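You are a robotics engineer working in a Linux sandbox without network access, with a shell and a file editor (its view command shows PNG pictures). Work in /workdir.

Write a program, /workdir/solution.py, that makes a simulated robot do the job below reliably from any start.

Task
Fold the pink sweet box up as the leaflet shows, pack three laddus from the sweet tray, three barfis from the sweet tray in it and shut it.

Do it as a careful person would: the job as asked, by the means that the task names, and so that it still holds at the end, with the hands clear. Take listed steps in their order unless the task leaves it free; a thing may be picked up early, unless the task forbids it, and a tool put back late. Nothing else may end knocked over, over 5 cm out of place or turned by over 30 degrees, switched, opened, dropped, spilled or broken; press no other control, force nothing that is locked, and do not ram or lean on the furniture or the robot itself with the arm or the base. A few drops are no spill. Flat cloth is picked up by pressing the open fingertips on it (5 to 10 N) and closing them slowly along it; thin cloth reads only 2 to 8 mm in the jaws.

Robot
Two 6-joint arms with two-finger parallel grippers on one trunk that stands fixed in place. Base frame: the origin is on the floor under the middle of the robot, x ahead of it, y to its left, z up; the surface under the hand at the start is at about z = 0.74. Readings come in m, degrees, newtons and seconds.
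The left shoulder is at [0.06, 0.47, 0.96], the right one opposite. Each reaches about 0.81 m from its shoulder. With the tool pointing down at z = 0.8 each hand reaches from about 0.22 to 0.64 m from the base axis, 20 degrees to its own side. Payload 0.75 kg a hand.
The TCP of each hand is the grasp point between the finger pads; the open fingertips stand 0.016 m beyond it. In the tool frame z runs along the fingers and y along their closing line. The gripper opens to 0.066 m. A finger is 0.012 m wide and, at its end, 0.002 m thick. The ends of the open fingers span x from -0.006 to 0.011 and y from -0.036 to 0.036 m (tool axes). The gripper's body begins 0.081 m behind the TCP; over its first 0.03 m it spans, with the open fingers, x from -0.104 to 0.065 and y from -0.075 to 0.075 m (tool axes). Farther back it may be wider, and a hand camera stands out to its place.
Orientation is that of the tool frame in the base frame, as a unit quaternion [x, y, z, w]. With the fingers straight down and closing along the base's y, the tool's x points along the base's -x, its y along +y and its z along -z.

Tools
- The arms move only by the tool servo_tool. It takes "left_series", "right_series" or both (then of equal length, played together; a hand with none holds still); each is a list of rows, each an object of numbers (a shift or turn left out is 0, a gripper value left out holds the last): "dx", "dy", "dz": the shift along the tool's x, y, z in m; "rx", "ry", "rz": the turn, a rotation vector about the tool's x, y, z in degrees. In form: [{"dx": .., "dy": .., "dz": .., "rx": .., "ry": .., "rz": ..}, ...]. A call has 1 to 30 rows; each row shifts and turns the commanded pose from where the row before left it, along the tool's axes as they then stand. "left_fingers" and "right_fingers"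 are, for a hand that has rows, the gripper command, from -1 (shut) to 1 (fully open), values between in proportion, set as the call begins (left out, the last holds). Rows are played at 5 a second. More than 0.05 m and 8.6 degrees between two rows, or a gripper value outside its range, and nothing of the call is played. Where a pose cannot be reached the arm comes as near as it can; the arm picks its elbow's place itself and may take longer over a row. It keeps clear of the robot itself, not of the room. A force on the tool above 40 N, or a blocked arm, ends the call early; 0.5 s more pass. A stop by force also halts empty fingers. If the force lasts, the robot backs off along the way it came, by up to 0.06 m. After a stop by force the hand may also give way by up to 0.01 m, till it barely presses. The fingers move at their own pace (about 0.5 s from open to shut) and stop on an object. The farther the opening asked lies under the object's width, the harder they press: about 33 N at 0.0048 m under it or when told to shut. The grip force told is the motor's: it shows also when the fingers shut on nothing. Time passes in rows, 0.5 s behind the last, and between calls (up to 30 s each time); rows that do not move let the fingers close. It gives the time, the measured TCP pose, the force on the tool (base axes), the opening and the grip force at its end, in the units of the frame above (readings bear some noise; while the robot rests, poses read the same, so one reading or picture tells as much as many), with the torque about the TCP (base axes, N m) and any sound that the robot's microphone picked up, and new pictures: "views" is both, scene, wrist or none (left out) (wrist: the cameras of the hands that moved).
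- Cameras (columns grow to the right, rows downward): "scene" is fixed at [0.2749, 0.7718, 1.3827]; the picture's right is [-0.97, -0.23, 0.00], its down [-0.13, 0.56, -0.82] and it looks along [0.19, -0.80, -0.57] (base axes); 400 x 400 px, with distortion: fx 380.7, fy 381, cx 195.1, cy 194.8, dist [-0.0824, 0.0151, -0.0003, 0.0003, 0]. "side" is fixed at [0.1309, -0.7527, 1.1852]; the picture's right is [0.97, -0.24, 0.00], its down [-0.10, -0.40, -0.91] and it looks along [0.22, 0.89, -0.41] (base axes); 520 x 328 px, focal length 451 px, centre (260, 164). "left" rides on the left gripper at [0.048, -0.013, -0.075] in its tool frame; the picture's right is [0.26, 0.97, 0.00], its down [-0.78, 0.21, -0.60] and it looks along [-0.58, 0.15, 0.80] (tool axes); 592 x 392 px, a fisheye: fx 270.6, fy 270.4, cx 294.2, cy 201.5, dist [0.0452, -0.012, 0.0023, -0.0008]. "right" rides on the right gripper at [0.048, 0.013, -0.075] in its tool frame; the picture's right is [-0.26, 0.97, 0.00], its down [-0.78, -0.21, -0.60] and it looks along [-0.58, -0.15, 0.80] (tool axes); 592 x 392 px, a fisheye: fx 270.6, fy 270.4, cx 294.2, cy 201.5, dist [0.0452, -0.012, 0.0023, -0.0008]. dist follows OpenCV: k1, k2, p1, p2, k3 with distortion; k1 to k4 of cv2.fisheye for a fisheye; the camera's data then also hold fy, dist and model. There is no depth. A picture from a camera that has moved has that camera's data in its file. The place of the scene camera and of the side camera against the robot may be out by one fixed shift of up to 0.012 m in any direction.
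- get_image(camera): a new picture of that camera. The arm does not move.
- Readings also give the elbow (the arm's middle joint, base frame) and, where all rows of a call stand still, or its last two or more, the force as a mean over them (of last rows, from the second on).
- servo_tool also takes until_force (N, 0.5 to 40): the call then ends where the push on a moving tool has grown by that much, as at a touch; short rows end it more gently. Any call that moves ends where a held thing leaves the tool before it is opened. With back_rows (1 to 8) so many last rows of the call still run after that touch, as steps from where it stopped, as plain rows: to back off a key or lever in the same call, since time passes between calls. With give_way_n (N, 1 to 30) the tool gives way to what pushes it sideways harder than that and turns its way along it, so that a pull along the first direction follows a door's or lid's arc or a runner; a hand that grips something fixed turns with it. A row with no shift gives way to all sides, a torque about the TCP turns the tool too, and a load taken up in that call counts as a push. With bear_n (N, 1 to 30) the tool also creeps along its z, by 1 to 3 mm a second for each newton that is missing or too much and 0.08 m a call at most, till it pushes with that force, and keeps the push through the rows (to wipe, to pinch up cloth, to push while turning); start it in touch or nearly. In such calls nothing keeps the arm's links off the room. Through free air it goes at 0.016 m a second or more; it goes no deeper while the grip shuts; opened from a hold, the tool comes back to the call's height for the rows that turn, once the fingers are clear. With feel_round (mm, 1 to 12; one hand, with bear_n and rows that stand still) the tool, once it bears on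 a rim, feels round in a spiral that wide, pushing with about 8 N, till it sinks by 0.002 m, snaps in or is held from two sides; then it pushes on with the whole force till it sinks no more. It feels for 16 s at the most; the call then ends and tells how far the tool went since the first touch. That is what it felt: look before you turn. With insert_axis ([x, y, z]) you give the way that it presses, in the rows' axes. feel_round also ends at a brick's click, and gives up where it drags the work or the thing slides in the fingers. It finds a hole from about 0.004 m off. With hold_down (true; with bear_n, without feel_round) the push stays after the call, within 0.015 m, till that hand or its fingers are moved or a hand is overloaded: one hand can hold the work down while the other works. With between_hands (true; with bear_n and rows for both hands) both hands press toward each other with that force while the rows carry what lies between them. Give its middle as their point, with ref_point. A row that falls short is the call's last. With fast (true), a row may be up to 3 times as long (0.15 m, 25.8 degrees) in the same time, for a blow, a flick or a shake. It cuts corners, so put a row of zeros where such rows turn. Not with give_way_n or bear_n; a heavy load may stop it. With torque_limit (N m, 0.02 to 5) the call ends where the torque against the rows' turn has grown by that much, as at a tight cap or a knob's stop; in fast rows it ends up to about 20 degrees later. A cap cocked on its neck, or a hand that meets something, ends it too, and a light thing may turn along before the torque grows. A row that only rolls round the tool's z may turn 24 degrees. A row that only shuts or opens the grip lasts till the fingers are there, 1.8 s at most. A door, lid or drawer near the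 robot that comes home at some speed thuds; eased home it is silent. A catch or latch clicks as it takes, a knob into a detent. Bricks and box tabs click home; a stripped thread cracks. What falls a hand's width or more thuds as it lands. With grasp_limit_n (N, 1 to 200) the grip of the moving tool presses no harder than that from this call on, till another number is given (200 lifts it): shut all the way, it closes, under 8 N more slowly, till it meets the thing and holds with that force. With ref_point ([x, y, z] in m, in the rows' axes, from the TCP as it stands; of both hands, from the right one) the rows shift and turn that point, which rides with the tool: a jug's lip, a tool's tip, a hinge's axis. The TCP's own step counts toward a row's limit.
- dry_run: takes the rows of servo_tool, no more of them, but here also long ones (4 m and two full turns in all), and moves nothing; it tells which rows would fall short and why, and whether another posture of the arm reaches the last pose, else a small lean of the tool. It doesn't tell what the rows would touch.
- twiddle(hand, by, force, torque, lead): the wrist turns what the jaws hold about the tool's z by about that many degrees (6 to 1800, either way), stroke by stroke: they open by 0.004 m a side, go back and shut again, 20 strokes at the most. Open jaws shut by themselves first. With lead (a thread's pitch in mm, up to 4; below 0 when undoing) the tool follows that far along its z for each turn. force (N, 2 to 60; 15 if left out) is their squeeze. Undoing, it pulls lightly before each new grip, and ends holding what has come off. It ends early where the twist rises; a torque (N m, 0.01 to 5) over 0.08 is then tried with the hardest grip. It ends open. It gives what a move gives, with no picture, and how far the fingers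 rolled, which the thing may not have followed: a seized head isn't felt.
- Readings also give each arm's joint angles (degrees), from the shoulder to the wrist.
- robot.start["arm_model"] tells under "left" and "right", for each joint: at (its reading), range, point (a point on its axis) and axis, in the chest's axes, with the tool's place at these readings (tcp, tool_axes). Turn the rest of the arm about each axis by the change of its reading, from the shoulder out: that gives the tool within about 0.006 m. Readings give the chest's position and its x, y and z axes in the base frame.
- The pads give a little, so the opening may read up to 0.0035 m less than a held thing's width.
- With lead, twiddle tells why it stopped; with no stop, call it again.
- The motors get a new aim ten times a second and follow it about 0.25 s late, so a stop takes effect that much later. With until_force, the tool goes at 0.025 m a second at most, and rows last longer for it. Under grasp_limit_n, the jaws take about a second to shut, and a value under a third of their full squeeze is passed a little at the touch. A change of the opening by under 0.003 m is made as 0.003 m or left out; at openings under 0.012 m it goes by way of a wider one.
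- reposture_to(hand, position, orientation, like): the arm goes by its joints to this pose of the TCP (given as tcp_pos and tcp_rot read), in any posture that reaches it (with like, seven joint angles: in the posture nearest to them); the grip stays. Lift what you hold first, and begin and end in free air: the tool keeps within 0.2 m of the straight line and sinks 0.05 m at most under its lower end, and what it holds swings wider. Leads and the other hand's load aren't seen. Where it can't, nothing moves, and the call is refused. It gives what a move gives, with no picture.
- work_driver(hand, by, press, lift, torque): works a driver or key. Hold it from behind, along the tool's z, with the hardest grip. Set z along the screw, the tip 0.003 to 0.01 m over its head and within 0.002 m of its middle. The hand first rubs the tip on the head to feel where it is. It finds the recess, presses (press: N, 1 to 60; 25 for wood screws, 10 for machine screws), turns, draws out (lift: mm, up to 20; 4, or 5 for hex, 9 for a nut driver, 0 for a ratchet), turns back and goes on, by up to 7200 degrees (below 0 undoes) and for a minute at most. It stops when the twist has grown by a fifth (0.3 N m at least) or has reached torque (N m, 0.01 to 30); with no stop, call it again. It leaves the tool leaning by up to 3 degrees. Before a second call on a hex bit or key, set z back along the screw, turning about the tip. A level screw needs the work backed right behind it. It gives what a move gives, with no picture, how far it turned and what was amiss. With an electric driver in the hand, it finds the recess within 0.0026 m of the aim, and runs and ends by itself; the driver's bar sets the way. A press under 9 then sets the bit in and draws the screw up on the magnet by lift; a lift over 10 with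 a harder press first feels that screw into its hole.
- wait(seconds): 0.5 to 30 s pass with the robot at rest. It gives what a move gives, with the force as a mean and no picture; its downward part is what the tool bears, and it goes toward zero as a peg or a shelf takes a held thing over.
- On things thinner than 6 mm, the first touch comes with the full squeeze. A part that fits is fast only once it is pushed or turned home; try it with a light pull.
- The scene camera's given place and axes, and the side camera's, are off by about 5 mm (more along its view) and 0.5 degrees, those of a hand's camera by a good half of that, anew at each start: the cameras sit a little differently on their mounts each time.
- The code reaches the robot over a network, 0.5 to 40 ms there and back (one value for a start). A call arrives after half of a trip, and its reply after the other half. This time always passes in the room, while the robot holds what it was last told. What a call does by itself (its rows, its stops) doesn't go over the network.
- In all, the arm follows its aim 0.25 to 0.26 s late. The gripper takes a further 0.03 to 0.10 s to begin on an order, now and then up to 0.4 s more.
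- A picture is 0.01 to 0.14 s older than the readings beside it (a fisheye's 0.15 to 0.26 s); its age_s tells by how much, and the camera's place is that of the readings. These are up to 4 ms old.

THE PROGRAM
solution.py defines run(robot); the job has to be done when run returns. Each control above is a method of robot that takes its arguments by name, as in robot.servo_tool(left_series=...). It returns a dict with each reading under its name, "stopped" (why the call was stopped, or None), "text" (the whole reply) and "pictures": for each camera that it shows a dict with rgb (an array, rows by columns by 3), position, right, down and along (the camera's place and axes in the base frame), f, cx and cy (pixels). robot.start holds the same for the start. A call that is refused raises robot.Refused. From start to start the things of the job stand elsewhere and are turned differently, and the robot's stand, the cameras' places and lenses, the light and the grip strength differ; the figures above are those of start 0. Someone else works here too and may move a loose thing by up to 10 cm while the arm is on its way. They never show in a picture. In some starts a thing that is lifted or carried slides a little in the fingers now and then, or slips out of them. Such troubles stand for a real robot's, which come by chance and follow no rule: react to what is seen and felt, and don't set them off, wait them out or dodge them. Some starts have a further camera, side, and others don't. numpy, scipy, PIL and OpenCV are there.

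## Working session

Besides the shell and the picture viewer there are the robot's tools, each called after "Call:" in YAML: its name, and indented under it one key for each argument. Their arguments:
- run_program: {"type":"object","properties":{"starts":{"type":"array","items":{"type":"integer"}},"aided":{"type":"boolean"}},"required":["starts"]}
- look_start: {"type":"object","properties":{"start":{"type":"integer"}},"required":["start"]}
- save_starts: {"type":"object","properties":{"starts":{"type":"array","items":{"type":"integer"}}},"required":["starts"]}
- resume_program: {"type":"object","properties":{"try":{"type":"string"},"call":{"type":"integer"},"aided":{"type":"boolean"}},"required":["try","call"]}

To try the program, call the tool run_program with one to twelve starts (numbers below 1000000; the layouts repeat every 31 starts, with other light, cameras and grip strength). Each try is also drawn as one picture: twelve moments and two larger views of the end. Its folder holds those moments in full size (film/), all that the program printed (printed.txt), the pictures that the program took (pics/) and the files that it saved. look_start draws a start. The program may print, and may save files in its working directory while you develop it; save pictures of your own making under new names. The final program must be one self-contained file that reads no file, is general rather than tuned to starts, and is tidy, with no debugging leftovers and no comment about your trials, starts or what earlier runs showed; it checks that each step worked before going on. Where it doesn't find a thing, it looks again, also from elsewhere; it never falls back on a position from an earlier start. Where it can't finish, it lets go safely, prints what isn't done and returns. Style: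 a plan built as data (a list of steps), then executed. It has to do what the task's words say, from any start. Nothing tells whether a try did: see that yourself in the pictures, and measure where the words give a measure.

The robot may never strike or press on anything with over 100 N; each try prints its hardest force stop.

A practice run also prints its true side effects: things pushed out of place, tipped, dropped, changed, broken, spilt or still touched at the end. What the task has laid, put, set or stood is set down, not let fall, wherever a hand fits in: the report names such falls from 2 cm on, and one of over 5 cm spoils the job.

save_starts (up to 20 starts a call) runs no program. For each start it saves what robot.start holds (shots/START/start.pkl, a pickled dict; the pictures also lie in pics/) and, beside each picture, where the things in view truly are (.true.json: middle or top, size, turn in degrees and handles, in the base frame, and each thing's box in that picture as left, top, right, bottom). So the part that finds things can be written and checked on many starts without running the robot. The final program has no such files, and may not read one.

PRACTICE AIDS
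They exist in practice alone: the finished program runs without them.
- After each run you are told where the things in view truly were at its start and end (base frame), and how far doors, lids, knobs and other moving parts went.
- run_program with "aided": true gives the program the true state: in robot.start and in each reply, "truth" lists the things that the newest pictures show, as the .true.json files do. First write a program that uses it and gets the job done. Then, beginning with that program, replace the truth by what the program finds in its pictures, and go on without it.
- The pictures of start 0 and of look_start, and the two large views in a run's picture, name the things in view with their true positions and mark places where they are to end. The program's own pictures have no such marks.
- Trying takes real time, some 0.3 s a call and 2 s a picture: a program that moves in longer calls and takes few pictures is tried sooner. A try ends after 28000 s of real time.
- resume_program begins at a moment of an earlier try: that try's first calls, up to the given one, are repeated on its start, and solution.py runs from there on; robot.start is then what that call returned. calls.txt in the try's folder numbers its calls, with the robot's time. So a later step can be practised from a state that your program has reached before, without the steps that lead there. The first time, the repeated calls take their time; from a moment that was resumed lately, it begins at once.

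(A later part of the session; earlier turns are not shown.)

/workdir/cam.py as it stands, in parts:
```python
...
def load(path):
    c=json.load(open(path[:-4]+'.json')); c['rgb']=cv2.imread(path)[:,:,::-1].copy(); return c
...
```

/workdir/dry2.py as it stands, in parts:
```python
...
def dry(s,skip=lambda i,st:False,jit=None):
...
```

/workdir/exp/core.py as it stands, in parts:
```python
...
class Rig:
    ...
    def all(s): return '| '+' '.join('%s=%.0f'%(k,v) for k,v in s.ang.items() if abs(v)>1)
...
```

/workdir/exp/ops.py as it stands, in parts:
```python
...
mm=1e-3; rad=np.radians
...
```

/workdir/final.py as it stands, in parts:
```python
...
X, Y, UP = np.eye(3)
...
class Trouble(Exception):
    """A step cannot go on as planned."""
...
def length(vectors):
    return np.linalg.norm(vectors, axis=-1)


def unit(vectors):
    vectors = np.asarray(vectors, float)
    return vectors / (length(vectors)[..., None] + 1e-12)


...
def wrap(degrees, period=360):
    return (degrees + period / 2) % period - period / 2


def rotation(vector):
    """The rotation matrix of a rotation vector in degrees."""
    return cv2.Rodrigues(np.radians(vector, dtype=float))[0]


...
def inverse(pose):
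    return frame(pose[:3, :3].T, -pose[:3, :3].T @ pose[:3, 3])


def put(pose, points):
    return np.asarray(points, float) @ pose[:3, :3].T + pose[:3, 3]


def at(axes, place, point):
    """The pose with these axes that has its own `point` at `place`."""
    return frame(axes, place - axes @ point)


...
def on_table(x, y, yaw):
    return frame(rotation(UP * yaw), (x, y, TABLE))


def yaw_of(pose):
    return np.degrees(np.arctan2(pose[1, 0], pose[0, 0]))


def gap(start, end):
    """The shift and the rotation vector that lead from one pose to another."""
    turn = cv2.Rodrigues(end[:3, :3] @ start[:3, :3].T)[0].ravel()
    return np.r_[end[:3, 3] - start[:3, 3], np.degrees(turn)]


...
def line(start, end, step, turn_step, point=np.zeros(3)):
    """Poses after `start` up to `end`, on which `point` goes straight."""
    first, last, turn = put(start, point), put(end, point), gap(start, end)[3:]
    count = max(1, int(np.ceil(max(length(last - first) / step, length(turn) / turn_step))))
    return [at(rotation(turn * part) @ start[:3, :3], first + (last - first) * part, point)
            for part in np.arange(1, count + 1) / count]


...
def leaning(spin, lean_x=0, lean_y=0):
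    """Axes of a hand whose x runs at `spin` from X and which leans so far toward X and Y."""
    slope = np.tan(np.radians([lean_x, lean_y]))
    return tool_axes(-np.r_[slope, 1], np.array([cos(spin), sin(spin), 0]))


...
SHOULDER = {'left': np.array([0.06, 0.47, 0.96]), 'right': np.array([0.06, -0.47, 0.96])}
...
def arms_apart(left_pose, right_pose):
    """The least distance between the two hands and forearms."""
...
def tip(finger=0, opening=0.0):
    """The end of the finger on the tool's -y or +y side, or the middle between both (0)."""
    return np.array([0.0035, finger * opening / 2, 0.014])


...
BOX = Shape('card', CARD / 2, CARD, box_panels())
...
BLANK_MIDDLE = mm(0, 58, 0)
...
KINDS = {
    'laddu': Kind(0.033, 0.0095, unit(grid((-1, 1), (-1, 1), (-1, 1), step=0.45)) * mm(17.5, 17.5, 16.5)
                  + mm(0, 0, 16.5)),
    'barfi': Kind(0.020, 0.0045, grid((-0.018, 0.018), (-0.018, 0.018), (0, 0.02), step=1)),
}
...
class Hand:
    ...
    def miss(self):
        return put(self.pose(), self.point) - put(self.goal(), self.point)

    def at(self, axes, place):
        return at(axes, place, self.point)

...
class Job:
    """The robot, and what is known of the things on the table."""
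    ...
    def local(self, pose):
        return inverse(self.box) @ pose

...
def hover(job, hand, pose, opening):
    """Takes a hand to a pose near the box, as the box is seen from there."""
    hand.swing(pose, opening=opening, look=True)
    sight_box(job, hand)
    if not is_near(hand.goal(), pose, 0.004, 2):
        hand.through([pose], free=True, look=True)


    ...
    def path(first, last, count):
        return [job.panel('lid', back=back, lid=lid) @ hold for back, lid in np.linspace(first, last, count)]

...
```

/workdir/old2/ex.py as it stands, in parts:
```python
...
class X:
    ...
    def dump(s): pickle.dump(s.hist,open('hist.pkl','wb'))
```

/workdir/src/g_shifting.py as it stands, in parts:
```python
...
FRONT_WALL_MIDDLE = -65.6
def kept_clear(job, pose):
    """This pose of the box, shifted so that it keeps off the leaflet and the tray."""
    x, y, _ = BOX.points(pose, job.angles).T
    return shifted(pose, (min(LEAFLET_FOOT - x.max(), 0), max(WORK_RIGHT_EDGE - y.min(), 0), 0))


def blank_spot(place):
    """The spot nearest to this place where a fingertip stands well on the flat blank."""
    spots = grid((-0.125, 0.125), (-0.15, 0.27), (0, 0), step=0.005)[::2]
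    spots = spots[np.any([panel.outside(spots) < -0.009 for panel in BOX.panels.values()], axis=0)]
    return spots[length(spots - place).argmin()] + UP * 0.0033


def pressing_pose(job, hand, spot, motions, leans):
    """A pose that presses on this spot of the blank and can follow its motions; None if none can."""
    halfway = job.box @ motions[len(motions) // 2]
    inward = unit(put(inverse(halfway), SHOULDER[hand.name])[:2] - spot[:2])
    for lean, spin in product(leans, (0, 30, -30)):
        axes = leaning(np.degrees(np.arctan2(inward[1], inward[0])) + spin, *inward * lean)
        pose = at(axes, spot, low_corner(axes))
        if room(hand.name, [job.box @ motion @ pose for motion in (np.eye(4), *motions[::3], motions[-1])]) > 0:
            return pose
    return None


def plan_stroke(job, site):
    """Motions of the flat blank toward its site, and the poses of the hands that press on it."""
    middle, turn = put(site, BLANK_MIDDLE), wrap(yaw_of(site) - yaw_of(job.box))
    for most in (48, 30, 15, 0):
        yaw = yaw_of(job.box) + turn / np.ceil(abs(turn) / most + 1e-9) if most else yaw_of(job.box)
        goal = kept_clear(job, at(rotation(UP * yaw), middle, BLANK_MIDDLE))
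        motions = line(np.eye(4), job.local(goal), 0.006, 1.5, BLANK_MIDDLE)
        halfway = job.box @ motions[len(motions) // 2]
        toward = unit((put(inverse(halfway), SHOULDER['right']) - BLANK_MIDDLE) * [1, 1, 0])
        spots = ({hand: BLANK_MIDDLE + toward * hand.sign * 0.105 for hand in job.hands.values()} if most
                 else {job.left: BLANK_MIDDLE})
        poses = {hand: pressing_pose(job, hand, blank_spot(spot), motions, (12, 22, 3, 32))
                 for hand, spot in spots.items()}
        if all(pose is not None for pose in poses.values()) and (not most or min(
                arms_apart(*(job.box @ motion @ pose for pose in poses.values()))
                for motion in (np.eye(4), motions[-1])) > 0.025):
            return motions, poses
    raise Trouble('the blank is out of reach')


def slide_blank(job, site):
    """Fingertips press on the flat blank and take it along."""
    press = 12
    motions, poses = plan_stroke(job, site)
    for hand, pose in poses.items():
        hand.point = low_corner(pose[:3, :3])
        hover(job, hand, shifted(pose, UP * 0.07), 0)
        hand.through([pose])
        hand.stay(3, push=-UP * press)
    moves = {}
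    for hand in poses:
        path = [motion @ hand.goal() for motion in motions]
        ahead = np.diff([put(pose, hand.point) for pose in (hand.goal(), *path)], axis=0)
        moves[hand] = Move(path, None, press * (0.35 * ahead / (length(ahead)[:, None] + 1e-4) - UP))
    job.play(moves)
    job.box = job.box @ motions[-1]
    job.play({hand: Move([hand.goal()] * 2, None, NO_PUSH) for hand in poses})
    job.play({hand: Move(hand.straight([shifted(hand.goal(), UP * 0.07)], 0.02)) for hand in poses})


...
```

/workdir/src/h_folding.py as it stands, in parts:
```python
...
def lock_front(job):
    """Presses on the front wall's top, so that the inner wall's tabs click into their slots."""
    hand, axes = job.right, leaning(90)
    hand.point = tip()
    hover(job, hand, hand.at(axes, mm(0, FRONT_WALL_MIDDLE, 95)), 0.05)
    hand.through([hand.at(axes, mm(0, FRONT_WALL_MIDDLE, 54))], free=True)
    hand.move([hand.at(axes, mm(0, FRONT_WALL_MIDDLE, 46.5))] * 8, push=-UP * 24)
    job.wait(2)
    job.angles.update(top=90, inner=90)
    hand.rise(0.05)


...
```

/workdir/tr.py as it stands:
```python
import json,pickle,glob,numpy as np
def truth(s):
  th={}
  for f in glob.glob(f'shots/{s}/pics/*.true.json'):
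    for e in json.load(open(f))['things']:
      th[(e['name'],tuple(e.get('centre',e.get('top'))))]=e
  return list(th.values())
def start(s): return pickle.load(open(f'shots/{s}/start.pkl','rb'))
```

```bash
cd /workdir && python - <<'P'
import re
s=open('src/g_shifting.py').read()
old=s[s.index('def plan_stroke'):s.index('def slide_blank')]
new='''def two_presses(job, motions):
    """Poses in which both hands press on the blank, well apart; None if there are none."""
    halfway = job.box @ motions[len(motions) // 2]
    toward = unit((put(inverse(halfway), SHOULDER['right']) - BLANK_MIDDLE) * [1, 1, 0])
    for spread, turn in product((0.125, 0.105, 0.15), (0, 25, -25)):
        arm = rotation(UP * turn) @ toward * spread
        poses = {hand: pressing_pose(job, hand, BLANK_MIDDLE + arm * hand.sign, motions)
                 for hand in job.hands.values()}
        if all(pose is not None for pose in poses.values()) and all(
                arms_apart(*(job.box @ motion @ pose for pose in poses.values())) > 0.03
                for motion in (np.eye(4), motions[-1])):
            return poses
    return None


def plan_stroke(job, site):
    """Motions of the flat blank toward its site, and the poses of the hands that press on it."""
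    def motions_with(turn):
        goal = at(rotation(UP * (yaw_of(job.box) + turn)), put(site, BLANK_MIDDLE), BLANK_MIDDLE)
        return line(np.eye(4), job.local(kept_clear(job, goal)), 0.006, 1.5, BLANK_MIDDLE)

    turn = wrap(yaw_of(site) - yaw_of(job.box))
    for most in (48, 30, 15):
        motions = motions_with(turn / (abs(turn) // most + 1))
        poses = two_presses(job, motions)
        if poses is not None:
            return motions, poses
    motions = motions_with(0)
    pose = pressing_pose(job, job.left, BLANK_MIDDLE, motions)
    if pose is None:
        raise Trouble('the blank is out of reach')
    return motions, {job.left: pose}


'''
s=s.replace(old,new)
s=s.replace('''def pressing_pose(job, hand, spot, motions, leans):
    """A pose that presses on this spot of the blank and can follow its motions; None if none can."""
    halfway = job.box @ motions[len(motions) // 2]
''','''def pressing_pose(job, hand, place, motions):
    """A pose that presses on the blank near this place and can follow its motions; else None."""
    spot, halfway = blank_spot(place), job.box @ motions[len(motions) // 2]
''').replace("product(leans, (0, 30, -30))","product((12, 22, 3, 32), (0, 30, -30))")
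open('src/g_shifting.py','w').write(s)
s=open('src/h_folding.py').read()
s=s.replace("hand, axes = job.right, leaning(90)\n    hand.point = tip()\n    hover(job, hand, hand.at(axes, mm(0, FRONT_WALL_MIDDLE, 95))","hand, axes = job.right, leaning(-90)\n    hand.point = tip()\n    hover(job, hand, hand.at(axes, mm(0, FRONT_WALL_MIDDLE, 95))")
open('src/h_folding.py','w').write(s)
P
./build; time python dry2.py 0; grep -n "press\b.*top\|def lock\|def seat\|def click" ops.py exp/*.py | head
```

```text
0 328 l5 r5 bring2:10 l5 r5 bring11:7 bring15:7 bring16:7
   16 l bring>shift_box>take_wall {'plat': 10}
   16 l bring>shift_box {'box': 1}
   16 lr bring>watch {'fing': 2}
   22 l shut_lid {'box': 1}
ops.py:119:def seat(g):
exp/ops.py:119:def seat(g):
real	0m8.468s
user	0m8.568s
sys	0m0.049s
```

```bash
cd /workdir && sed -n 119,135p ops.py; cat > dall.py <<'P'
from dry2 import *
from multiprocessing import Pool
import io,contextlib
def one(s):
    b=io.StringIO()
    with contextlib.redirect_stdout(b): dry(s,lambda i,st: 3<=i<=15 and False)
    return b.getvalue()
if __name__=='__main__':
    S=[int(a) for a in sys.argv[1:]] or range(31)
    with Pool(2) as p:
        for o in p.imap(one,S):
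            print('\n'.join(l for l in o.split('\n') if l and not any(k in l for k in ("16 l bring>shift_box>take_wall {'plat': 10}","16 l bring>shift_box {'box'","16 lr bring>watch {'fing'","22 l shut_lid {'box'"))),flush=True)
P
time python dall.py > dall.txt; cut -c1-130 dall.txt | head -150
```

```text
def seat(g):
    carry(g,{g.L:((-108,92),12),g.R:((112,-40),12)},SITE_A)
def shift(g,H,name,goals,spin=-90,lean=(0,0),y=0,z=22,w=.035):
    sx=-1 if name=='sideL' else 1; tp=H.point=tip(0,0)
    Rl=axes(g,spin,*lean); x0=sx*(91.5+35*np.cos(rad(g.ang[name])))
    g.swing(H,at(Rl,BP(g,x0,y,85),tp),f=w,tag='grip over')
    g.play(H,dense(H,[at(Rl,BP(g,x0,y,z),tp),at(Rl,BP(g,sx*92,y,z),tp)]),tag='grip down')
    g.play(H,[H.goal()]*3,f=.001,tag='grip')
    K=inv(g.B)@H.goal(); Bs=[g.B]
    for B in goals: Bs+=line(Bs[-1],B,.008,2.5)
    if goals: g.play(H,[B@K for B in Bs[1:]],tag="shift"); g.expect(Bs[-1])
    g.play(H,[H.goal()]*2,f=.025,tag='let go'); rise(g,H,.06)
def chain_pts(g,f,t,i,r):
    F=g.B@panel_frames({'front':f,'top':t,'inner':i})['inner']
    return put(F,[0,-.1208-r*mm,-CARD/2])
SITE_B=box_frame(.336,.123,rad(-20))

0 328 l5 r5 bring2:10 l5 r5 bring11:7 bring15:7 bring16:7
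1 340 l5 r5 bring2:10 l5 r5 bring11:7 bring15:7 bring16:7
2 335 l5 r5 bring2:10 l5 r5 bring11:7 bring15:7 bring16:7
3 340 l5 r5 bring2:10 l5 r5 bring11:7 bring15:7 bring16:7
4 345 l5 r5 bring2:20 l5 r5 bring11:7 bring15:7 bring16:7
5 322 l5 r5 bring2:10 l5 r5 bring11:7 bring15:7 bring16:7
6 335 l5 r5 bring2:10 l5 r5 bring11:7 bring15:7 bring16:7
7 335 l5 r5 bring2:10 l5 r5 bring11:7 bring15:7 bring16:7
8 340 l5 r5 bring2:10 l5 r5 bring11:7 bring15:7 bring16:7
9 340 l5 r5 bring2:10 l5 r5 bring11:7 bring15:7 bring16:7
10 335 l5 r5 bring2:10 l5 r5 bring11:7 bring15:7 bring16:7
11 355 l5 r5 bring2:30 l5 r5 bring11:7 bring15:7 bring16:7
12 360 l5 r5 bring2:30 l5 r5 bring11:7 bring15:7 bring16:7
13 357 l5 r5 bring2:27 l5 r5 bring11:7 bring15:7 bring16:7
14 340 l5 r5 bring2:10 l5 r5 bring11:7 bring15:7 bring16:7
15 340 l5 r5 bring2:10 l5 r5 bring11:7 bring15:7 bring16:7
16 355 l5 r5 bring2:30 l5 r5 bring11:7 bring15:7 bring16:7
17 335 l5 r5 bring2:10 l5 r5 bring11:7 bring15:7 bring16:7
18 347 l5 r5 bring2:17 l5 r5 bring11:7 bring15:7 bring16:7
19 347 l5 r5 bring2:17 l5 r5 bring11:7 bring15:7 bring16:7
20 340 l5 r5 bring2:10 l5 r5 bring11:7 bring15:7 bring16:7
21 340 l5 r5 bring2:10 l5 r5 bring11:7 bring15:7 bring16:7
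22 340 l5 r5 bring2:10 l5 r5 bring11:7 bring15:7 bring16:7
23 340 l5 r5 bring2:10 l5 r5 bring11:7 bring15:7 bring16:7
24 335 l5 r5 bring2:10 l5 r5 bring11:7 bring15:7 bring16:7
25 340 l5 r5 bring2:10 l5 r5 bring11:7 bring15:7 bring16:7
26 332 l5 r5 bring2:20 l5 r5 bring11:7 bring15:7 bring16:7
27 335 l5 r5 bring2:10 l5 r5 bring11:7 bring15:7 bring16:7
28 340 l5 r5 bring2:10 l5 r5 bring11:7 bring15:7 bring16:7
29 335 l5 r5 bring2:10 l5 r5 bring11:7 bring15:7 bring16:7
30 360 l5 r5 bring2:30 l5 r5 bring11:7 bring15:7 bring16:7
real	2m9.441s
user	4m8.726s
sys	0m0.363s
```

```bash
cd /workdir && grep -n "NAMES" -A2 core.py | head -20; ls runs/049_start0/pics | head; head -c 600 runs/049_start0/calls.txt; echo; tail -n 3 runs/049_start0/calls.txt | cut -c1-300; cat runs/049_start0/printed.txt | cut -c1-300 | tail; python - <<'P'
import tr
s=tr.start(0); print(s.keys()); print({k:(v if k!='rgb' else v.shape) for k,v in s['pictures']['left'].items()})
P
grep -n "def play" -A45 core.py | head -90
```

```text
15:NAMES={'left side':'sideL','right side':'sideR','front wall':'front','wall top':'top','inner wall':'inner','back wall':'back','lid':'lid','lid flap':'tuck','left front ear':'fearL','right front ear':'fearR','left back ear':'bearL','right back ear':'bearR','left lid wing':'wingL','right lid wing':'wingR'}
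16-LIDS=('back','lid','tuck','wingL','wingR')
17-def unit(v): return np.asarray(v,float)/np.linalg.norm(v)
--
111:        new={NAMES[e['name'][15:]]:e['now'] for e in r['truth'] if 'now' in e}
112-        ld=[e for e in r['truth'] if e['name']=='pink sweet box lid']
113-        if ld and 'back' not in new and b and not b[0]['tilt']:
293_side.json
293_side.png
295_right.json
295_right.png
299_right.json
299_right.png
300_right.json
300_right.png
302_right.json
302_right.png
1 2.5 s servo_tool
2 4.5 s servo_tool
3 7.0 s servo_tool
4 8.9 s servo_tool
5 10.1 s servo_tool
6 15.1 s servo_tool
7 16.2 s servo_tool
8 17.5 s servo_tool
9 20.1 s servo_tool
10 22.2 s servo_tool
11 22.2 s get_image
12 24.6 s servo_tool
13 26.5 s servo_tool
14 27.6 s servo_tool
15 29.1 s servo_tool
16 30.3 s servo_tool
17 33.0 s servo_tool
18 33.9 s servo_tool
19 34.8 s servo_tool
20 35.8 s servo_tool
21 36.7 s servo_tool
22 37.6 s servo_tool
23 39.1 s servo_tool
24 40.5 s servo_tool
25 41.4 s servo_tool
26 44.7 s servo_tool
27 47.5 s servo_tool
28 60.0 s wait
29 61.7 s servo_tool
30 62.8 s s
302 641.3 s servo_tool
303 642.5 s servo_tool
304 643.8 s servo_tool
dict_keys(['stopped', 'text', 'clock', 'left_tcp_pos', 'left_tcp_rot', 'left_wrist_force', 'left_wrist_torque', 'left_opening', 'left_grip_force', 'left_joint angles', 'left_elbow', 'right_tcp_pos', 'right_tcp_rot', 'right_wrist_force', 'right_wrist_torque', 'right_opening', 'right_grip_force', 'right_joint angles', 'right_elbow', 'chest position', 'chest axes', 'pictures', 'arm_model'])
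{'position': array([0.2318, 0.0569, 1.1319]), 'right': array([-0.2524,  0.9675,  0.0157]), 'down': array([0.7816, 0.1942, 0.5929]), 'along': array([ 0.5705,  0.1619, -0.8052]), 'f': 270.6, 'cx': 294.2, 'cy': 201.5, 'fy': 270.4, 'dist': array([ 0.0452, -0.012 ,  0.0023, -0.0008]), 'model': 'fisheye', 'age_s': 0.22, 'rgb': (392, 592, 3)}
65:    def play(s,H,path,f=None,tag='',comp=True,push=None,**k):
66-        return s.both({H:(path,f,push)},tag,comp,**k)
67-    def both(s,moves,tag='',comp=True,free=0,**k):
68-        rows={H:H.rows(path,comp,push) for H,(path,f,push) in moves.items()}; n=max(map(len,rows.values()))
69-        for H,(path,f,push) in moves.items():
70-            rows[H]+=[{'dx':0.}]*(n-len(rows[H]))
71-            if f is not None: k[H.h+'_fingers']=float(np.clip(f/0.033-1,-1,1)); H.w=f
72-        views=k.pop('views',None)
73-        for i in range(0,n,30):
74-            if views and i+30>=n: k['views']=views
75-            s.r=s.robot.servo_tool(**{H.h+'_series':rows[H][i:i+30] for H in moves},**k); s.n+=1
76-        r=s.r; out=[]
77-        for H in moves:
78-            e=gap(H.goal(),H.pose())
79-            pickle.dump((H.h,tag,H.cmd,{a:b for a,b in r.items() if a not in('pictures','text')}),RAW); RAW.flush()
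80-            if r['stopped'] or any('out of reach' in a for a in r):
81-                H.reset()
82-            elif free: H.bias=np.clip(H.bias+free*(H.aim-H.q()),-.03,.03)
83-            out+=[H.h[0],tag,'e%.1f,%.1f,%.1f|%.1f'%(*e[:3]*1e3,np.degrees(np.linalg.norm(e[3:]))),'F%.0f,%.0f,%.0f'%tuple(r[H.h+'_wrist_force']),'o%.1f'%(r[H.h+'_opening']*1e3),r[H.h+'_grip_force']]
84-        extra={a[:12]:str(b)[:70] for a,b in r.items() if not a.startswith(('left_','right_','chest','stopped ')) and a not in('text','truth','pictures','clock') and b and 'allow' not in a and 'so far' not in a}
85-        log(s.n,*out,s.truth(r),extra or ''); s.save()
86-        if r['stopped'] and 'held thing' in r['stopped']:
87-            return s.both({H:(line(H.goal(),path[-1],.006),None,None) for H,(path,f,push) in moves.items()},tag+' on',**k)
88-        if r['stopped'] and 'until_force' not in k: raise Stop(r['stopped'])
89-        return r
90-    def expect(s,B=None,**ang):
91-        for k,v in ang.items():
92-            if k in LIDS: s.ang[k]=v
93-            elif v>15 and s.ang[k]<v*.3: raise Stop(k+' did not follow')
94-    def go(s,H,T,step=0.02,ang=6,point=np.zeros(3),**k): return s.play(H,line(H.goal(),T,step,ang,point),**k)
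95-    def swing(s,H,T,**k):
96-        q0=H.q() if H.aim is None else H.aim
97-        return s.play(H,joint_path(H.h,q0,ik(H.h,T)[0])[1:],free=.5,**k)
98-    def firm(s,H,n=2,tol=.001,mask=np.ones(3),top=15,**k):
99-        """raises the push till the tool is at its goal"""
100-        for i in range(n):
101-            e=H.error()*mask
102-            if np.linalg.norm(e)<tol: break
103-            T,J,_=fk(H.h,H.aim,True); J=J[:3]+np.cross(J[3:].T,T[:3,:3]@H.point).T
104-            F=H.push+.8*np.linalg.solve(J/STIFF@J.T,e); F*=min(1,top/np.linalg.norm(F))
105-            s.play(H,[H.goal()]*2,push=F,tag='firm %.0f,%.0f,%.0f'%tuple(F),**k)
106-    def truth(s,r):
107-        if 'truth' not in r: return ''
108-        b=[e for e in r['truth'] if e['name']=='pink sweet box']; out=''
109-        if b:
110-            e=b[0]; s.Bt=box_frame(e['centre'][0],e['centre'][1],np.radians(e['yaw'])); out='%d,%d,%d,%d%s '%(*np.round(np.array(e['centre'])*1e3),e['yaw'],',tilt%s'%e['tilt'] if e['tilt'] else '')
```

```bash
cd /workdir && mkdir -p states && cat > dev.py <<'P'
"""practice harness: logs, compares with the truth, saves states; the program itself is final.py"""
import sys,os,pickle,glob,time,traceback,json
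import numpy as np
import final as F
from final import *
NAMES={'front wall':'front','wall top':'top','inner wall':'inner','back wall':'back','lid flap':'tuck','left lid wing':'left wing','right lid wing':'right wing'}
SHORT={'left side':'sL','right side':'sR','front':'fr','top':'top','inner':'in','back':'bk','lid':'lid','tuck':'tk','left front ear':'feL','right front ear':'feR','left back ear':'beL','right back ear':'beR','left wing':'wL','right wing':'wR'}
class S: n=0; box=None; ang={}; tray=None; sweets=[]; job=None; step=-1; last={}; log=None; dump=None; pics={}; fresh={}; tilt=0; z=0
def log(*a):
    if S.log is None: S.log=open('log.txt','w')
    print(*a,file=S.log,flush=True)
def tag():
    st=[f.name for f in traceback.extract_stack() if f.filename.endswith('final.py')]
    return '>'.join(s for s in st if s not in('run','carry_out','move','through','play','stay','<genexpr>','<lambda>'))
def truth(r):
    th=r.get('truth')
    if not th: return ''
    out=''; S.fresh={}
    for e in th:
        if e['name']=='pink sweet box':
            S.box=on_table(*e['centre'][:2],e['yaw']); S.tilt=e['tilt']; t='[%d,%d,%d,%d%s]'%(*np.round(np.array(e['centre'])*1e3),e['yaw'],',t%s'%e['tilt'] if e['tilt'] else '')
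            if t!=S.last.get('b'): out+=t
            S.last['b']=t
        elif e['name']=='sweet tray': S.tray=on_table(*e['centre'][:2],e['yaw'])
        elif 'now' in e and e['name'].startswith('pink'):
            n=e['name'][15:]; n=NAMES.get(n,n); S.fresh[n]=e['now']
            if abs(e['now']-S.last.get(n,0))>=1.5: out+=' %s%d'%(SHORT[n],round(e['now'])); S.last[n]=e['now']
            S.ang[n]=e['now']
    S.sweets=[e for e in th if e['name'] in KINDS]
    return out
class Proxy:
    def __init__(s,robot): s.r=robot; s.start=robot.start; s.Refused=robot.Refused
    def __getattr__(s,name):
        def call(**k):
            try: r=getattr(s.r,name)(**k)
            except s.Refused as e: log('REFUSED',name,tag(),e); raise
            S.n+=1; out=[]
            for c,p in (r.get('pictures') or {}).items(): p['file']='%s/pics/%03d_%s.png'%(os.getcwd(),S.n,c)
            job=S.job; old=job.reply; job.reply=r
            for h in job.hands.values():
                if h.name+'_series' in k:
                    e=h.miss()*1e3; f=np.array(r[h.name+'_wrist_force'])@job.box[:3,:3]
                    out+=['%s%d e%.1f,%.1f,%.1f F%.0f,%.0f,%.0f o%.1f/%.0f'%(h.name[0].upper(),len(k[h.name+'_series']),*e,*f,r[h.name+'_opening']*1e3,r[h.name+'_grip_force'])]
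            job.reply=old
            extra={a[:30]:str(b)[:110] for a,b in r.items() if not a.startswith(('left_','right_','chest','stopped ')) and a not in('text','truth','pictures','clock') and b and 'allow' not in a and 'so far' not in a}
            log(S.n,'%.0fs'%r['clock'],tag(),*out,truth(r),extra or '')
            return r
        return call
def err(T,Tt,period=360):
    if Tt is None or T is None: return ''
    return 'err %.1f,%.1f,%.1f'%(*(T[:2,3]-Tt[:2,3])*1e3,wrap(yaw_of(T)-yaw_of(Tt),period))
def pz(T): return '(%.0f,%.0f,%.1f)'%(*T[:2,3]*1e3,yaw_of(T))
def vdump(kind,views,**k):
    if S.dump is None: S.dump=open('vision.pkl','wb')
    pickle.dump(dict(kind=kind,n=S.n,step=S.step,tag=tag(),views=[({a:b for a,b in v.lens.items() if a!='rgb'},v.pose) for v in views],tbox=S.box,tang=dict(S.ang),fresh=dict(S.fresh),ttray=S.tray,sweets=S.sweets,**k),S.dump); S.dump.flush()
def wrapf(name):
    def deco(w):
        f=getattr(F,name); setattr(F,name,lambda *a,**k:w(f,*a,**k))
    return deco
@wrapf('fit_box')
def _(f,views,pose,angles,ranges):
    t=time.process_time(); fit=f(views,pose,angles,ranges); vdump('box',views,pose=pose,angles=dict(angles),ranges=ranges,fit=tuple(fit))
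    log('   fit_box',pz(fit.pose),err(fit.pose,S.box),'m%d s%.2f'%(fit.matched,fit.support),*['%s %.0f/%s'%(SHORT[n],fit.angles[n],S.fresh.get(n,'?')) for n in ranges],'%.1fs'%(time.process_time()-t)); return fit
@wrapf('fit_edges')
def _(f,views,shape,pose,angles,*a):
    fit=f(views,shape,pose,angles,*a); caller=sys._getframe(2).f_code.co_name
    if caller not in('fit_box',):
        vdump('edges',views,shape=shape.colour,pose=pose,angles=dict(angles),args=a,caller=caller,fit=tuple(fit))
        if caller!='fit_camera': log('   ',caller,pz(fit.pose),'moved %.1f,%.1f,%.1f'%(*gap(pose,fit.pose)[:2]*1e3,gap(pose,fit.pose)[5]),err(fit.pose,S.box) if shape is BOX else err(fit.pose,S.tray,180),'m%d s%.2f'%(fit.matched,fit.support))
        else: log('    fit_camera',pz(fit.pose),'m%d s%.2f'%(fit.matched,fit.support))
    return fit
def serr(sw):
    c=[e for e in S.sweets if e['name']==sw.kind]
    if not c: return ''
    e=min(c,key=lambda e:length(np.array(e['centre'][:2])-sw.pose[:2,3])); return '%.1f,%.1f'%tuple((sw.pose[:2,3]-e['centre'][:2])*1e3)+(',%.0f'%wrap(yaw_of(sw.pose)-e['yaw'],90) if sw.kind=='barfi' else '')
@wrapf('find_sweets')
def _(f,view,kind):
    r=f(view,kind); vdump('sweets',[view],what=kind); log('    find',kind,*[pz(s.pose)+serr(s) for s in r]); return r
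@wrapf('fit_sweet')
def _(f,view,kind,place):
    r=f(view,kind,place)
    if sys._getframe(2).f_code.co_name!='find_sweets': vdump('sweet',[view],what=kind,place=place); log('    fit',kind,pz(r[0].pose),serr(r[0]),'%.2f'%r[1])
    return r
@wrapf('solve_arms')
def _(f,sightings,box):
    r=f(sightings,box); pickle.dump((sightings,box,S.box),open('sightings%d.pkl'%sightings[-1].round,'wb'))
    for n,(o,m) in r[0].items(): log('    cal',n,np.round(np.degrees(o),2),np.round(m[:3,3]*1e3,1),np.round(gap(np.eye(4),m)[3:],2))
    log('    cal box',pz(r[1]),err(r[1],S.box),'misfit %.2f'%r[2],len(sightings)); return r
_init=F.Trouble.__init__
def _ti(s,*a): _init(s,*a); log('!! TROUBLE',*a,tag())
F.Trouble.__init__=_ti
def key(r): return np.r_[r['clock']/1e3,r['left_tcp_pos'],r['right_tcp_pos']]
def save(job,label):
    r,rep=job.robot,job.reply; job.robot=job.reply=None
    pickle.dump((key(rep),S.n,S.step,label,job,S.ang,S.box,S.tray),open('state_%03d.pkl'%S.n,'wb')); job.robot,job.reply=r,rep
def restore(robot):
    best=None
    for f in sorted(glob.glob('/workdir/runs/*/state_*.pkl'),reverse=True)[:3000]:
        try: st=pickle.load(open(f,'rb'))
        except Exception: continue
        if np.abs(st[0]-key(robot.start)).max()<.0006: best=st; log('resumed',f); break
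    _,S.n,S.step,_,job,S.ang,S.box,S.tray=best
    for k,v in vars(Job(robot)).items():
        if not hasattr(job,k): setattr(job,k,v)
    job.robot,job.reply=robot,robot.start
    return job
class Done(BaseException): pass
def main(robot,stop=99,tries=None,hook=None):
    rb=Proxy(robot); first=0; truth(robot.start)
    if tries: F.TRIES=tries
    for c,p in (robot.start.get('pictures') or {}).items(): p['file']='%s/pics/000_%s.png'%(os.getcwd(),c)
    if robot.start['clock']>0.5: job=restore(rb); first=S.step; 
    else: job=Job(rb)
    S.job=job; F.Job=lambda r:job; co=F.carry_out; idx={id(s):i for i,s in enumerate(F.PLAN)}
    if hook: return hook(job)
    def carry_out(job,step,*a):
        i=idx.get(id(step),S.step)
        if i<first: return None
        if i>=stop: raise Done
        S.step=i; save(job,step.name); log('=== %d %s @%d'%(i,step.name,S.n)); return co(job,step,*a)
    F.carry_out=carry_out
    try: F.run(rb)
    except Done: S.step=stop; save(job,'stop')
    except Exception: log(traceback.format_exc()); raise
    log('END',S.n,'%.0fs'%job.reply['clock'],'cpu %.0f'%time.process_time(),{SHORT[k]:round(v) for k,v in S.ang.items()})
P
cat > stub <<'P'
#!/bin/bash
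cd /workdir; ./build
cat > solution.py <<E
import sys; sys.path.insert(0,'/workdir')
import dev
def run(robot): dev.main(robot,$1)
E
P
chmod +x stub; ./stub "stop=5,tries=2"
```

```text
(no output)
```

Call:
run_program:
  starts: [0]
  aided: true

```text
start 0: the program crashed; ended at 0 s after 0 calls; force stops 0; side effects: none; picture: runs/050_start0/film.png
truly, at the start (base frame, m): pink sweet box middle [0.381, 0.105, 0.741], turned -58.0 degrees; laddu middle [0.314, -0.228, 0.76], turned -97.0 degrees; pink sweet box inside top [0.383, 0.106, 0.743], turned -58.0 degrees; laddu middle [0.464, -0.22, 0.76], turned -177.0 degrees; laddu middle [0.389, -0.224, 0.76], turned -137.0 degrees; barfi middle [0.46, -0.144, 0.754], turned 89.0 degrees; barfi middle [0.385, -0.148, 0.754], turned 94.0 degrees; barfi middle [0.31, -0.152, 0.754], turned 99.0 degrees; sweet tray middle [0.387, -0.186, 0.747], turned 93.0 degrees; pink sweet box front wall middle [0.304, 0.056, 0.741], turned to -0.0 degrees (shut 90.0, open 0.0); pink sweet box wall top middle [0.282, 0.043, 0.741], turned to -0.0 degrees (shut 90.0, open 0.0); pink sweet box inner wall middle [0.26, 0.029, 0.741], turned to 0.0 degrees (shut 90.0, open 0.0); pink sweet box left front ear middle [0.241, 0.152, 0.741], turned to -0.0 degrees (shut 90.0, open 0.0); pink sweet box left side middle [0.321, 0.202, 0.741], turned to 0.0 degrees (shut 90.0, open 0.0); pink sweet box right front ear middle [0.362, -0.041, 0.741], turned to -0.0 degrees (shut 90.0, open 0.0); pink sweet box right side middle [0.442, 0.008, 0.741], turned to 0.0 degrees (shut 90.0, open 0.0)
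truly, at the end (base frame, m): pink sweet box middle [0.381, 0.105, 0.741], turned -58.0 degrees; laddu middle [0.314, -0.228, 0.76], turned -97.0 degrees; pink sweet box inside top [0.383, 0.106, 0.743], turned -58.0 degrees; laddu middle [0.464, -0.22, 0.76], turned -177.0 degrees; laddu middle [0.389, -0.224, 0.76], turned -137.0 degrees; barfi middle [0.46, -0.144, 0.754], turned 89.0 degrees; barfi middle [0.385, -0.148, 0.754], turned 94.0 degrees; barfi middle [0.31, -0.152, 0.754], turned 99.0 degrees; sweet tray middle [0.387, -0.186, 0.747], turned 93.0 degrees; pink sweet box front wall middle [0.304, 0.056, 0.741], turned to -0.0 degrees (shut 90.0, open 0.0); pink sweet box wall top middle [0.282, 0.043, 0.741], turned to -0.0 degrees (shut 90.0, open 0.0); pink sweet box inner wall middle [0.26, 0.029, 0.741], turned to 0.0 degrees (shut 90.0, open 0.0); pink sweet box left front ear middle [0.241, 0.152, 0.741], turned to -0.0 degrees (shut 90.0, open 0.0); pink sweet box left side middle [0.321, 0.202, 0.741], turned to 0.0 degrees (shut 90.0, open 0.0); pink sweet box right front ear middle [0.362, -0.041, 0.741], turned to -0.0 degrees (shut 90.0, open 0.0); pink sweet box right side middle [0.442, 0.008, 0.741], turned to 0.0 degrees (shut 90.0, open 0.0)
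truly, parts that move: pink sweet box front wall turns from 90 (shut) to 0 (open) degrees: -0 at the start, -0 to -0 on the way, -0 at the end; pink sweet box wall top turns from 90 (shut) to 0 (open) degrees: -0 at the start, -0 to -0 on the way, -0 at the end; pink sweet box inner wall turns from 90 (shut) to 0 (open) degrees: 0 at the start, 0 to 0 on the way, 0 at the end; pink sweet box left front ear turns from 90 (shut) to 0 (open) degrees: -0 at the start, -0 to -0 on the way, -0 at the end; pink sweet box left side turns from 90 (shut) to 0 (open) degrees: 0 at the start, 0 to 0 on the way, 0 at the end; pink sweet box right front ear turns from 90 (shut) to 0 (open) degrees: -0 at the start, -0 to -0 on the way, -0 at the end; pink sweet box right side turns from 90 (shut) to 0 (open) degrees: 0 at the start, 0 to 0 on the way, 0 at the end
Traceback (most recent call last):
  File "solution.py", line 3, in run
    def run(robot): dev.main(robot,stop=5,tries=2)
                    ~~~~~~~~^^^^^^^^^^^^^^^^^^^^^^
  File "/workdir/dev.py", line 122, in main
    try: F.run(rb)
         ~~~~~^^^^
  File "/workdir/final.py", line 1808, in run
    trouble = carry_out(job, step)
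  File "/workdir/dev.py", line 120, in carry_out
    S.step=i; save(job,step.name); log('=== %d %s @%d'%(i,step.name,S.n)); return co(job,step,*a)
              ~~~~^^^^^^^^^^^^^^^
  File "/workdir/dev.py", line 95, in save
    pickle.dump((key(rep),S.n,S.step,label,job,S.ang,S.box,S.tray),open('state_%03d.pkl'%S.n,'wb')); job.robot,job.reply=r,rep
    ~~~~~~~~~~~^^^^^^^^^^^^^^^^^^^^^^^^^^^^^^^^^^^^^^^^^^^^^^^^^^^^^^^^^^^^^^^^^^^^^^^^^^^^^^^^^^^^
_pickle.PicklingError: Can't pickle <class 'final.Job'>: it's not the same object as final.Job
```

```bash
cd /workdir && python - <<'P'
s=open('dev.py').read()
s=s.replace("S.job=job; F.Job=lambda r:job; co=","S.job=job; co=").replace("def carry_out(job,step,*a):\n","def carry_out(_,step,*a):\n")
open('dev.py','w').write(s)
P
./stub "stop=5,tries=2"
```

```text
(no output)
```

Call:
run_program:
  starts: [0]
  aided: true

```text
start 0: the program ran to its end; ended at 249 s after 92 calls; force stops 0; side effects: none; picture: runs/051_start0/film.png
truly, at the start (base frame, m): pink sweet box middle [0.381, 0.105, 0.741], turned -58.0 degrees; laddu middle [0.314, -0.228, 0.76], turned -97.0 degrees; pink sweet box inside top [0.383, 0.106, 0.743], turned -58.0 degrees; laddu middle [0.464, -0.22, 0.76], turned -177.0 degrees; laddu middle [0.389, -0.224, 0.76], turned -137.0 degrees; barfi middle [0.46, -0.144, 0.754], turned 89.0 degrees; barfi middle [0.385, -0.148, 0.754], turned 94.0 degrees; barfi middle [0.31, -0.152, 0.754], turned 99.0 degrees; sweet tray middle [0.387, -0.186, 0.747], turned 93.0 degrees; pink sweet box front wall middle [0.304, 0.056, 0.741], turned to -0.0 degrees (shut 90.0, open 0.0); pink sweet box wall top middle [0.282, 0.043, 0.741], turned to -0.0 degrees (shut 90.0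, open 0.0); pink sweet box inner wall middle [0.26, 0.029, 0.741], turned to 0.0 degrees (shut 90.0, open 0.0); pink sweet box left front ear middle [0.241, 0.152, 0.741], turned to -0.0 degrees (shut 90.0, open 0.0); pink sweet box left side middle [0.321, 0.202, 0.741], turned to 0.0 degrees (shut 90.0, open 0.0); pink sweet box right front ear middle [0.362, -0.041, 0.741], turned to -0.0 degrees (shut 90.0, open 0.0); pink sweet box right side middle [0.442, 0.008, 0.741], turned to 0.0 degrees (shut 90.0, open 0.0)
truly, at the end (base frame, m): pink sweet box middle [0.348, 0.093, 0.742], turned -88.0 degrees; laddu middle [0.312, -0.226, 0.76], turned -98.0 degrees; pink sweet box inside top [0.349, 0.093, 0.743], turned -88.0 degrees; laddu middle [0.462, -0.222, 0.76], turned -179.0 degrees; laddu middle [0.387, -0.224, 0.76], turned -138.0 degrees; barfi middle [0.46, -0.146, 0.754], turned 88.0 degrees; barfi middle [0.385, -0.148, 0.754], turned 93.0 degrees; barfi middle [0.31, -0.15, 0.754], turned 98.0 degrees; pink sweet box left side middle [0.345, 0.189, 0.764], turned to 78.2 degrees (shut 90.0, open 0.0); pink sweet box left front ear middle [0.251, 0.187, 0.763], turned to -1.0 degrees (shut 90.0, open 0.0); pink sweet box right side middle [0.351, -0.002, 0.764], turned to 82.4 degrees (shut 90.0, open 0.0); pink sweet box right front ear middle [0.256, -0.005, 0.764], turned to -0.9 degrees (shut 90.0, open 0.0); pink sweet box left back ear middle [0.436, 0.192, 0.763], turned to -1.0 degrees (shut 90.0, open 0.0); sweet tray middle [0.386, -0.186, 0.747], turned 92.0 degrees; pink sweet box right back ear middle [0.442, 0.001, 0.764], turned to -0.9 degrees (shut 90.0, open 0.0); pink sweet box front wall middle [0.256, 0.09, 0.742], turned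 to 0.0 degrees (shut 90.0, open 0.0)
truly, parts that move: pink sweet box front wall turns from 90 (shut) to 0 (open) degrees: -0 at the start, -0 to -0 on the way, 0 at the end; pink sweet box wall top turns from 90 (shut) to 0 (open) degrees: -0 at the start, -0 to -0 on the way, -0 at the end; pink sweet box inner wall turns from 90 (shut) to 0 (open) degrees: 0 at the start, 0 to 0 on the way, -0 at the end; pink sweet box left front ear turns from 90 (shut) to 0 (open) degrees: -0 at the start, -8.7 to -0 on the way, -1 at the end; pink sweet box left side turns from 90 (shut) to 0 (open) degrees: 0 at the start, 0 to 138.6 on the way, 78.2 at the end; pink sweet box right front ear turns from 90 (shut) to 0 (open) degrees: -0 at the start, -9 to -0 on the way, -0.9 at the end; pink sweet box right side turns from 90 (shut) to 0 (open) degrees: 0 at the start, 0 to 138.7 on the way, 82.4 at the end; pink sweet box left back ear turns from 90 (shut) to 0 (open) degrees: 0 at the start, -8.7 to 0 on the way, -1 at the end
```

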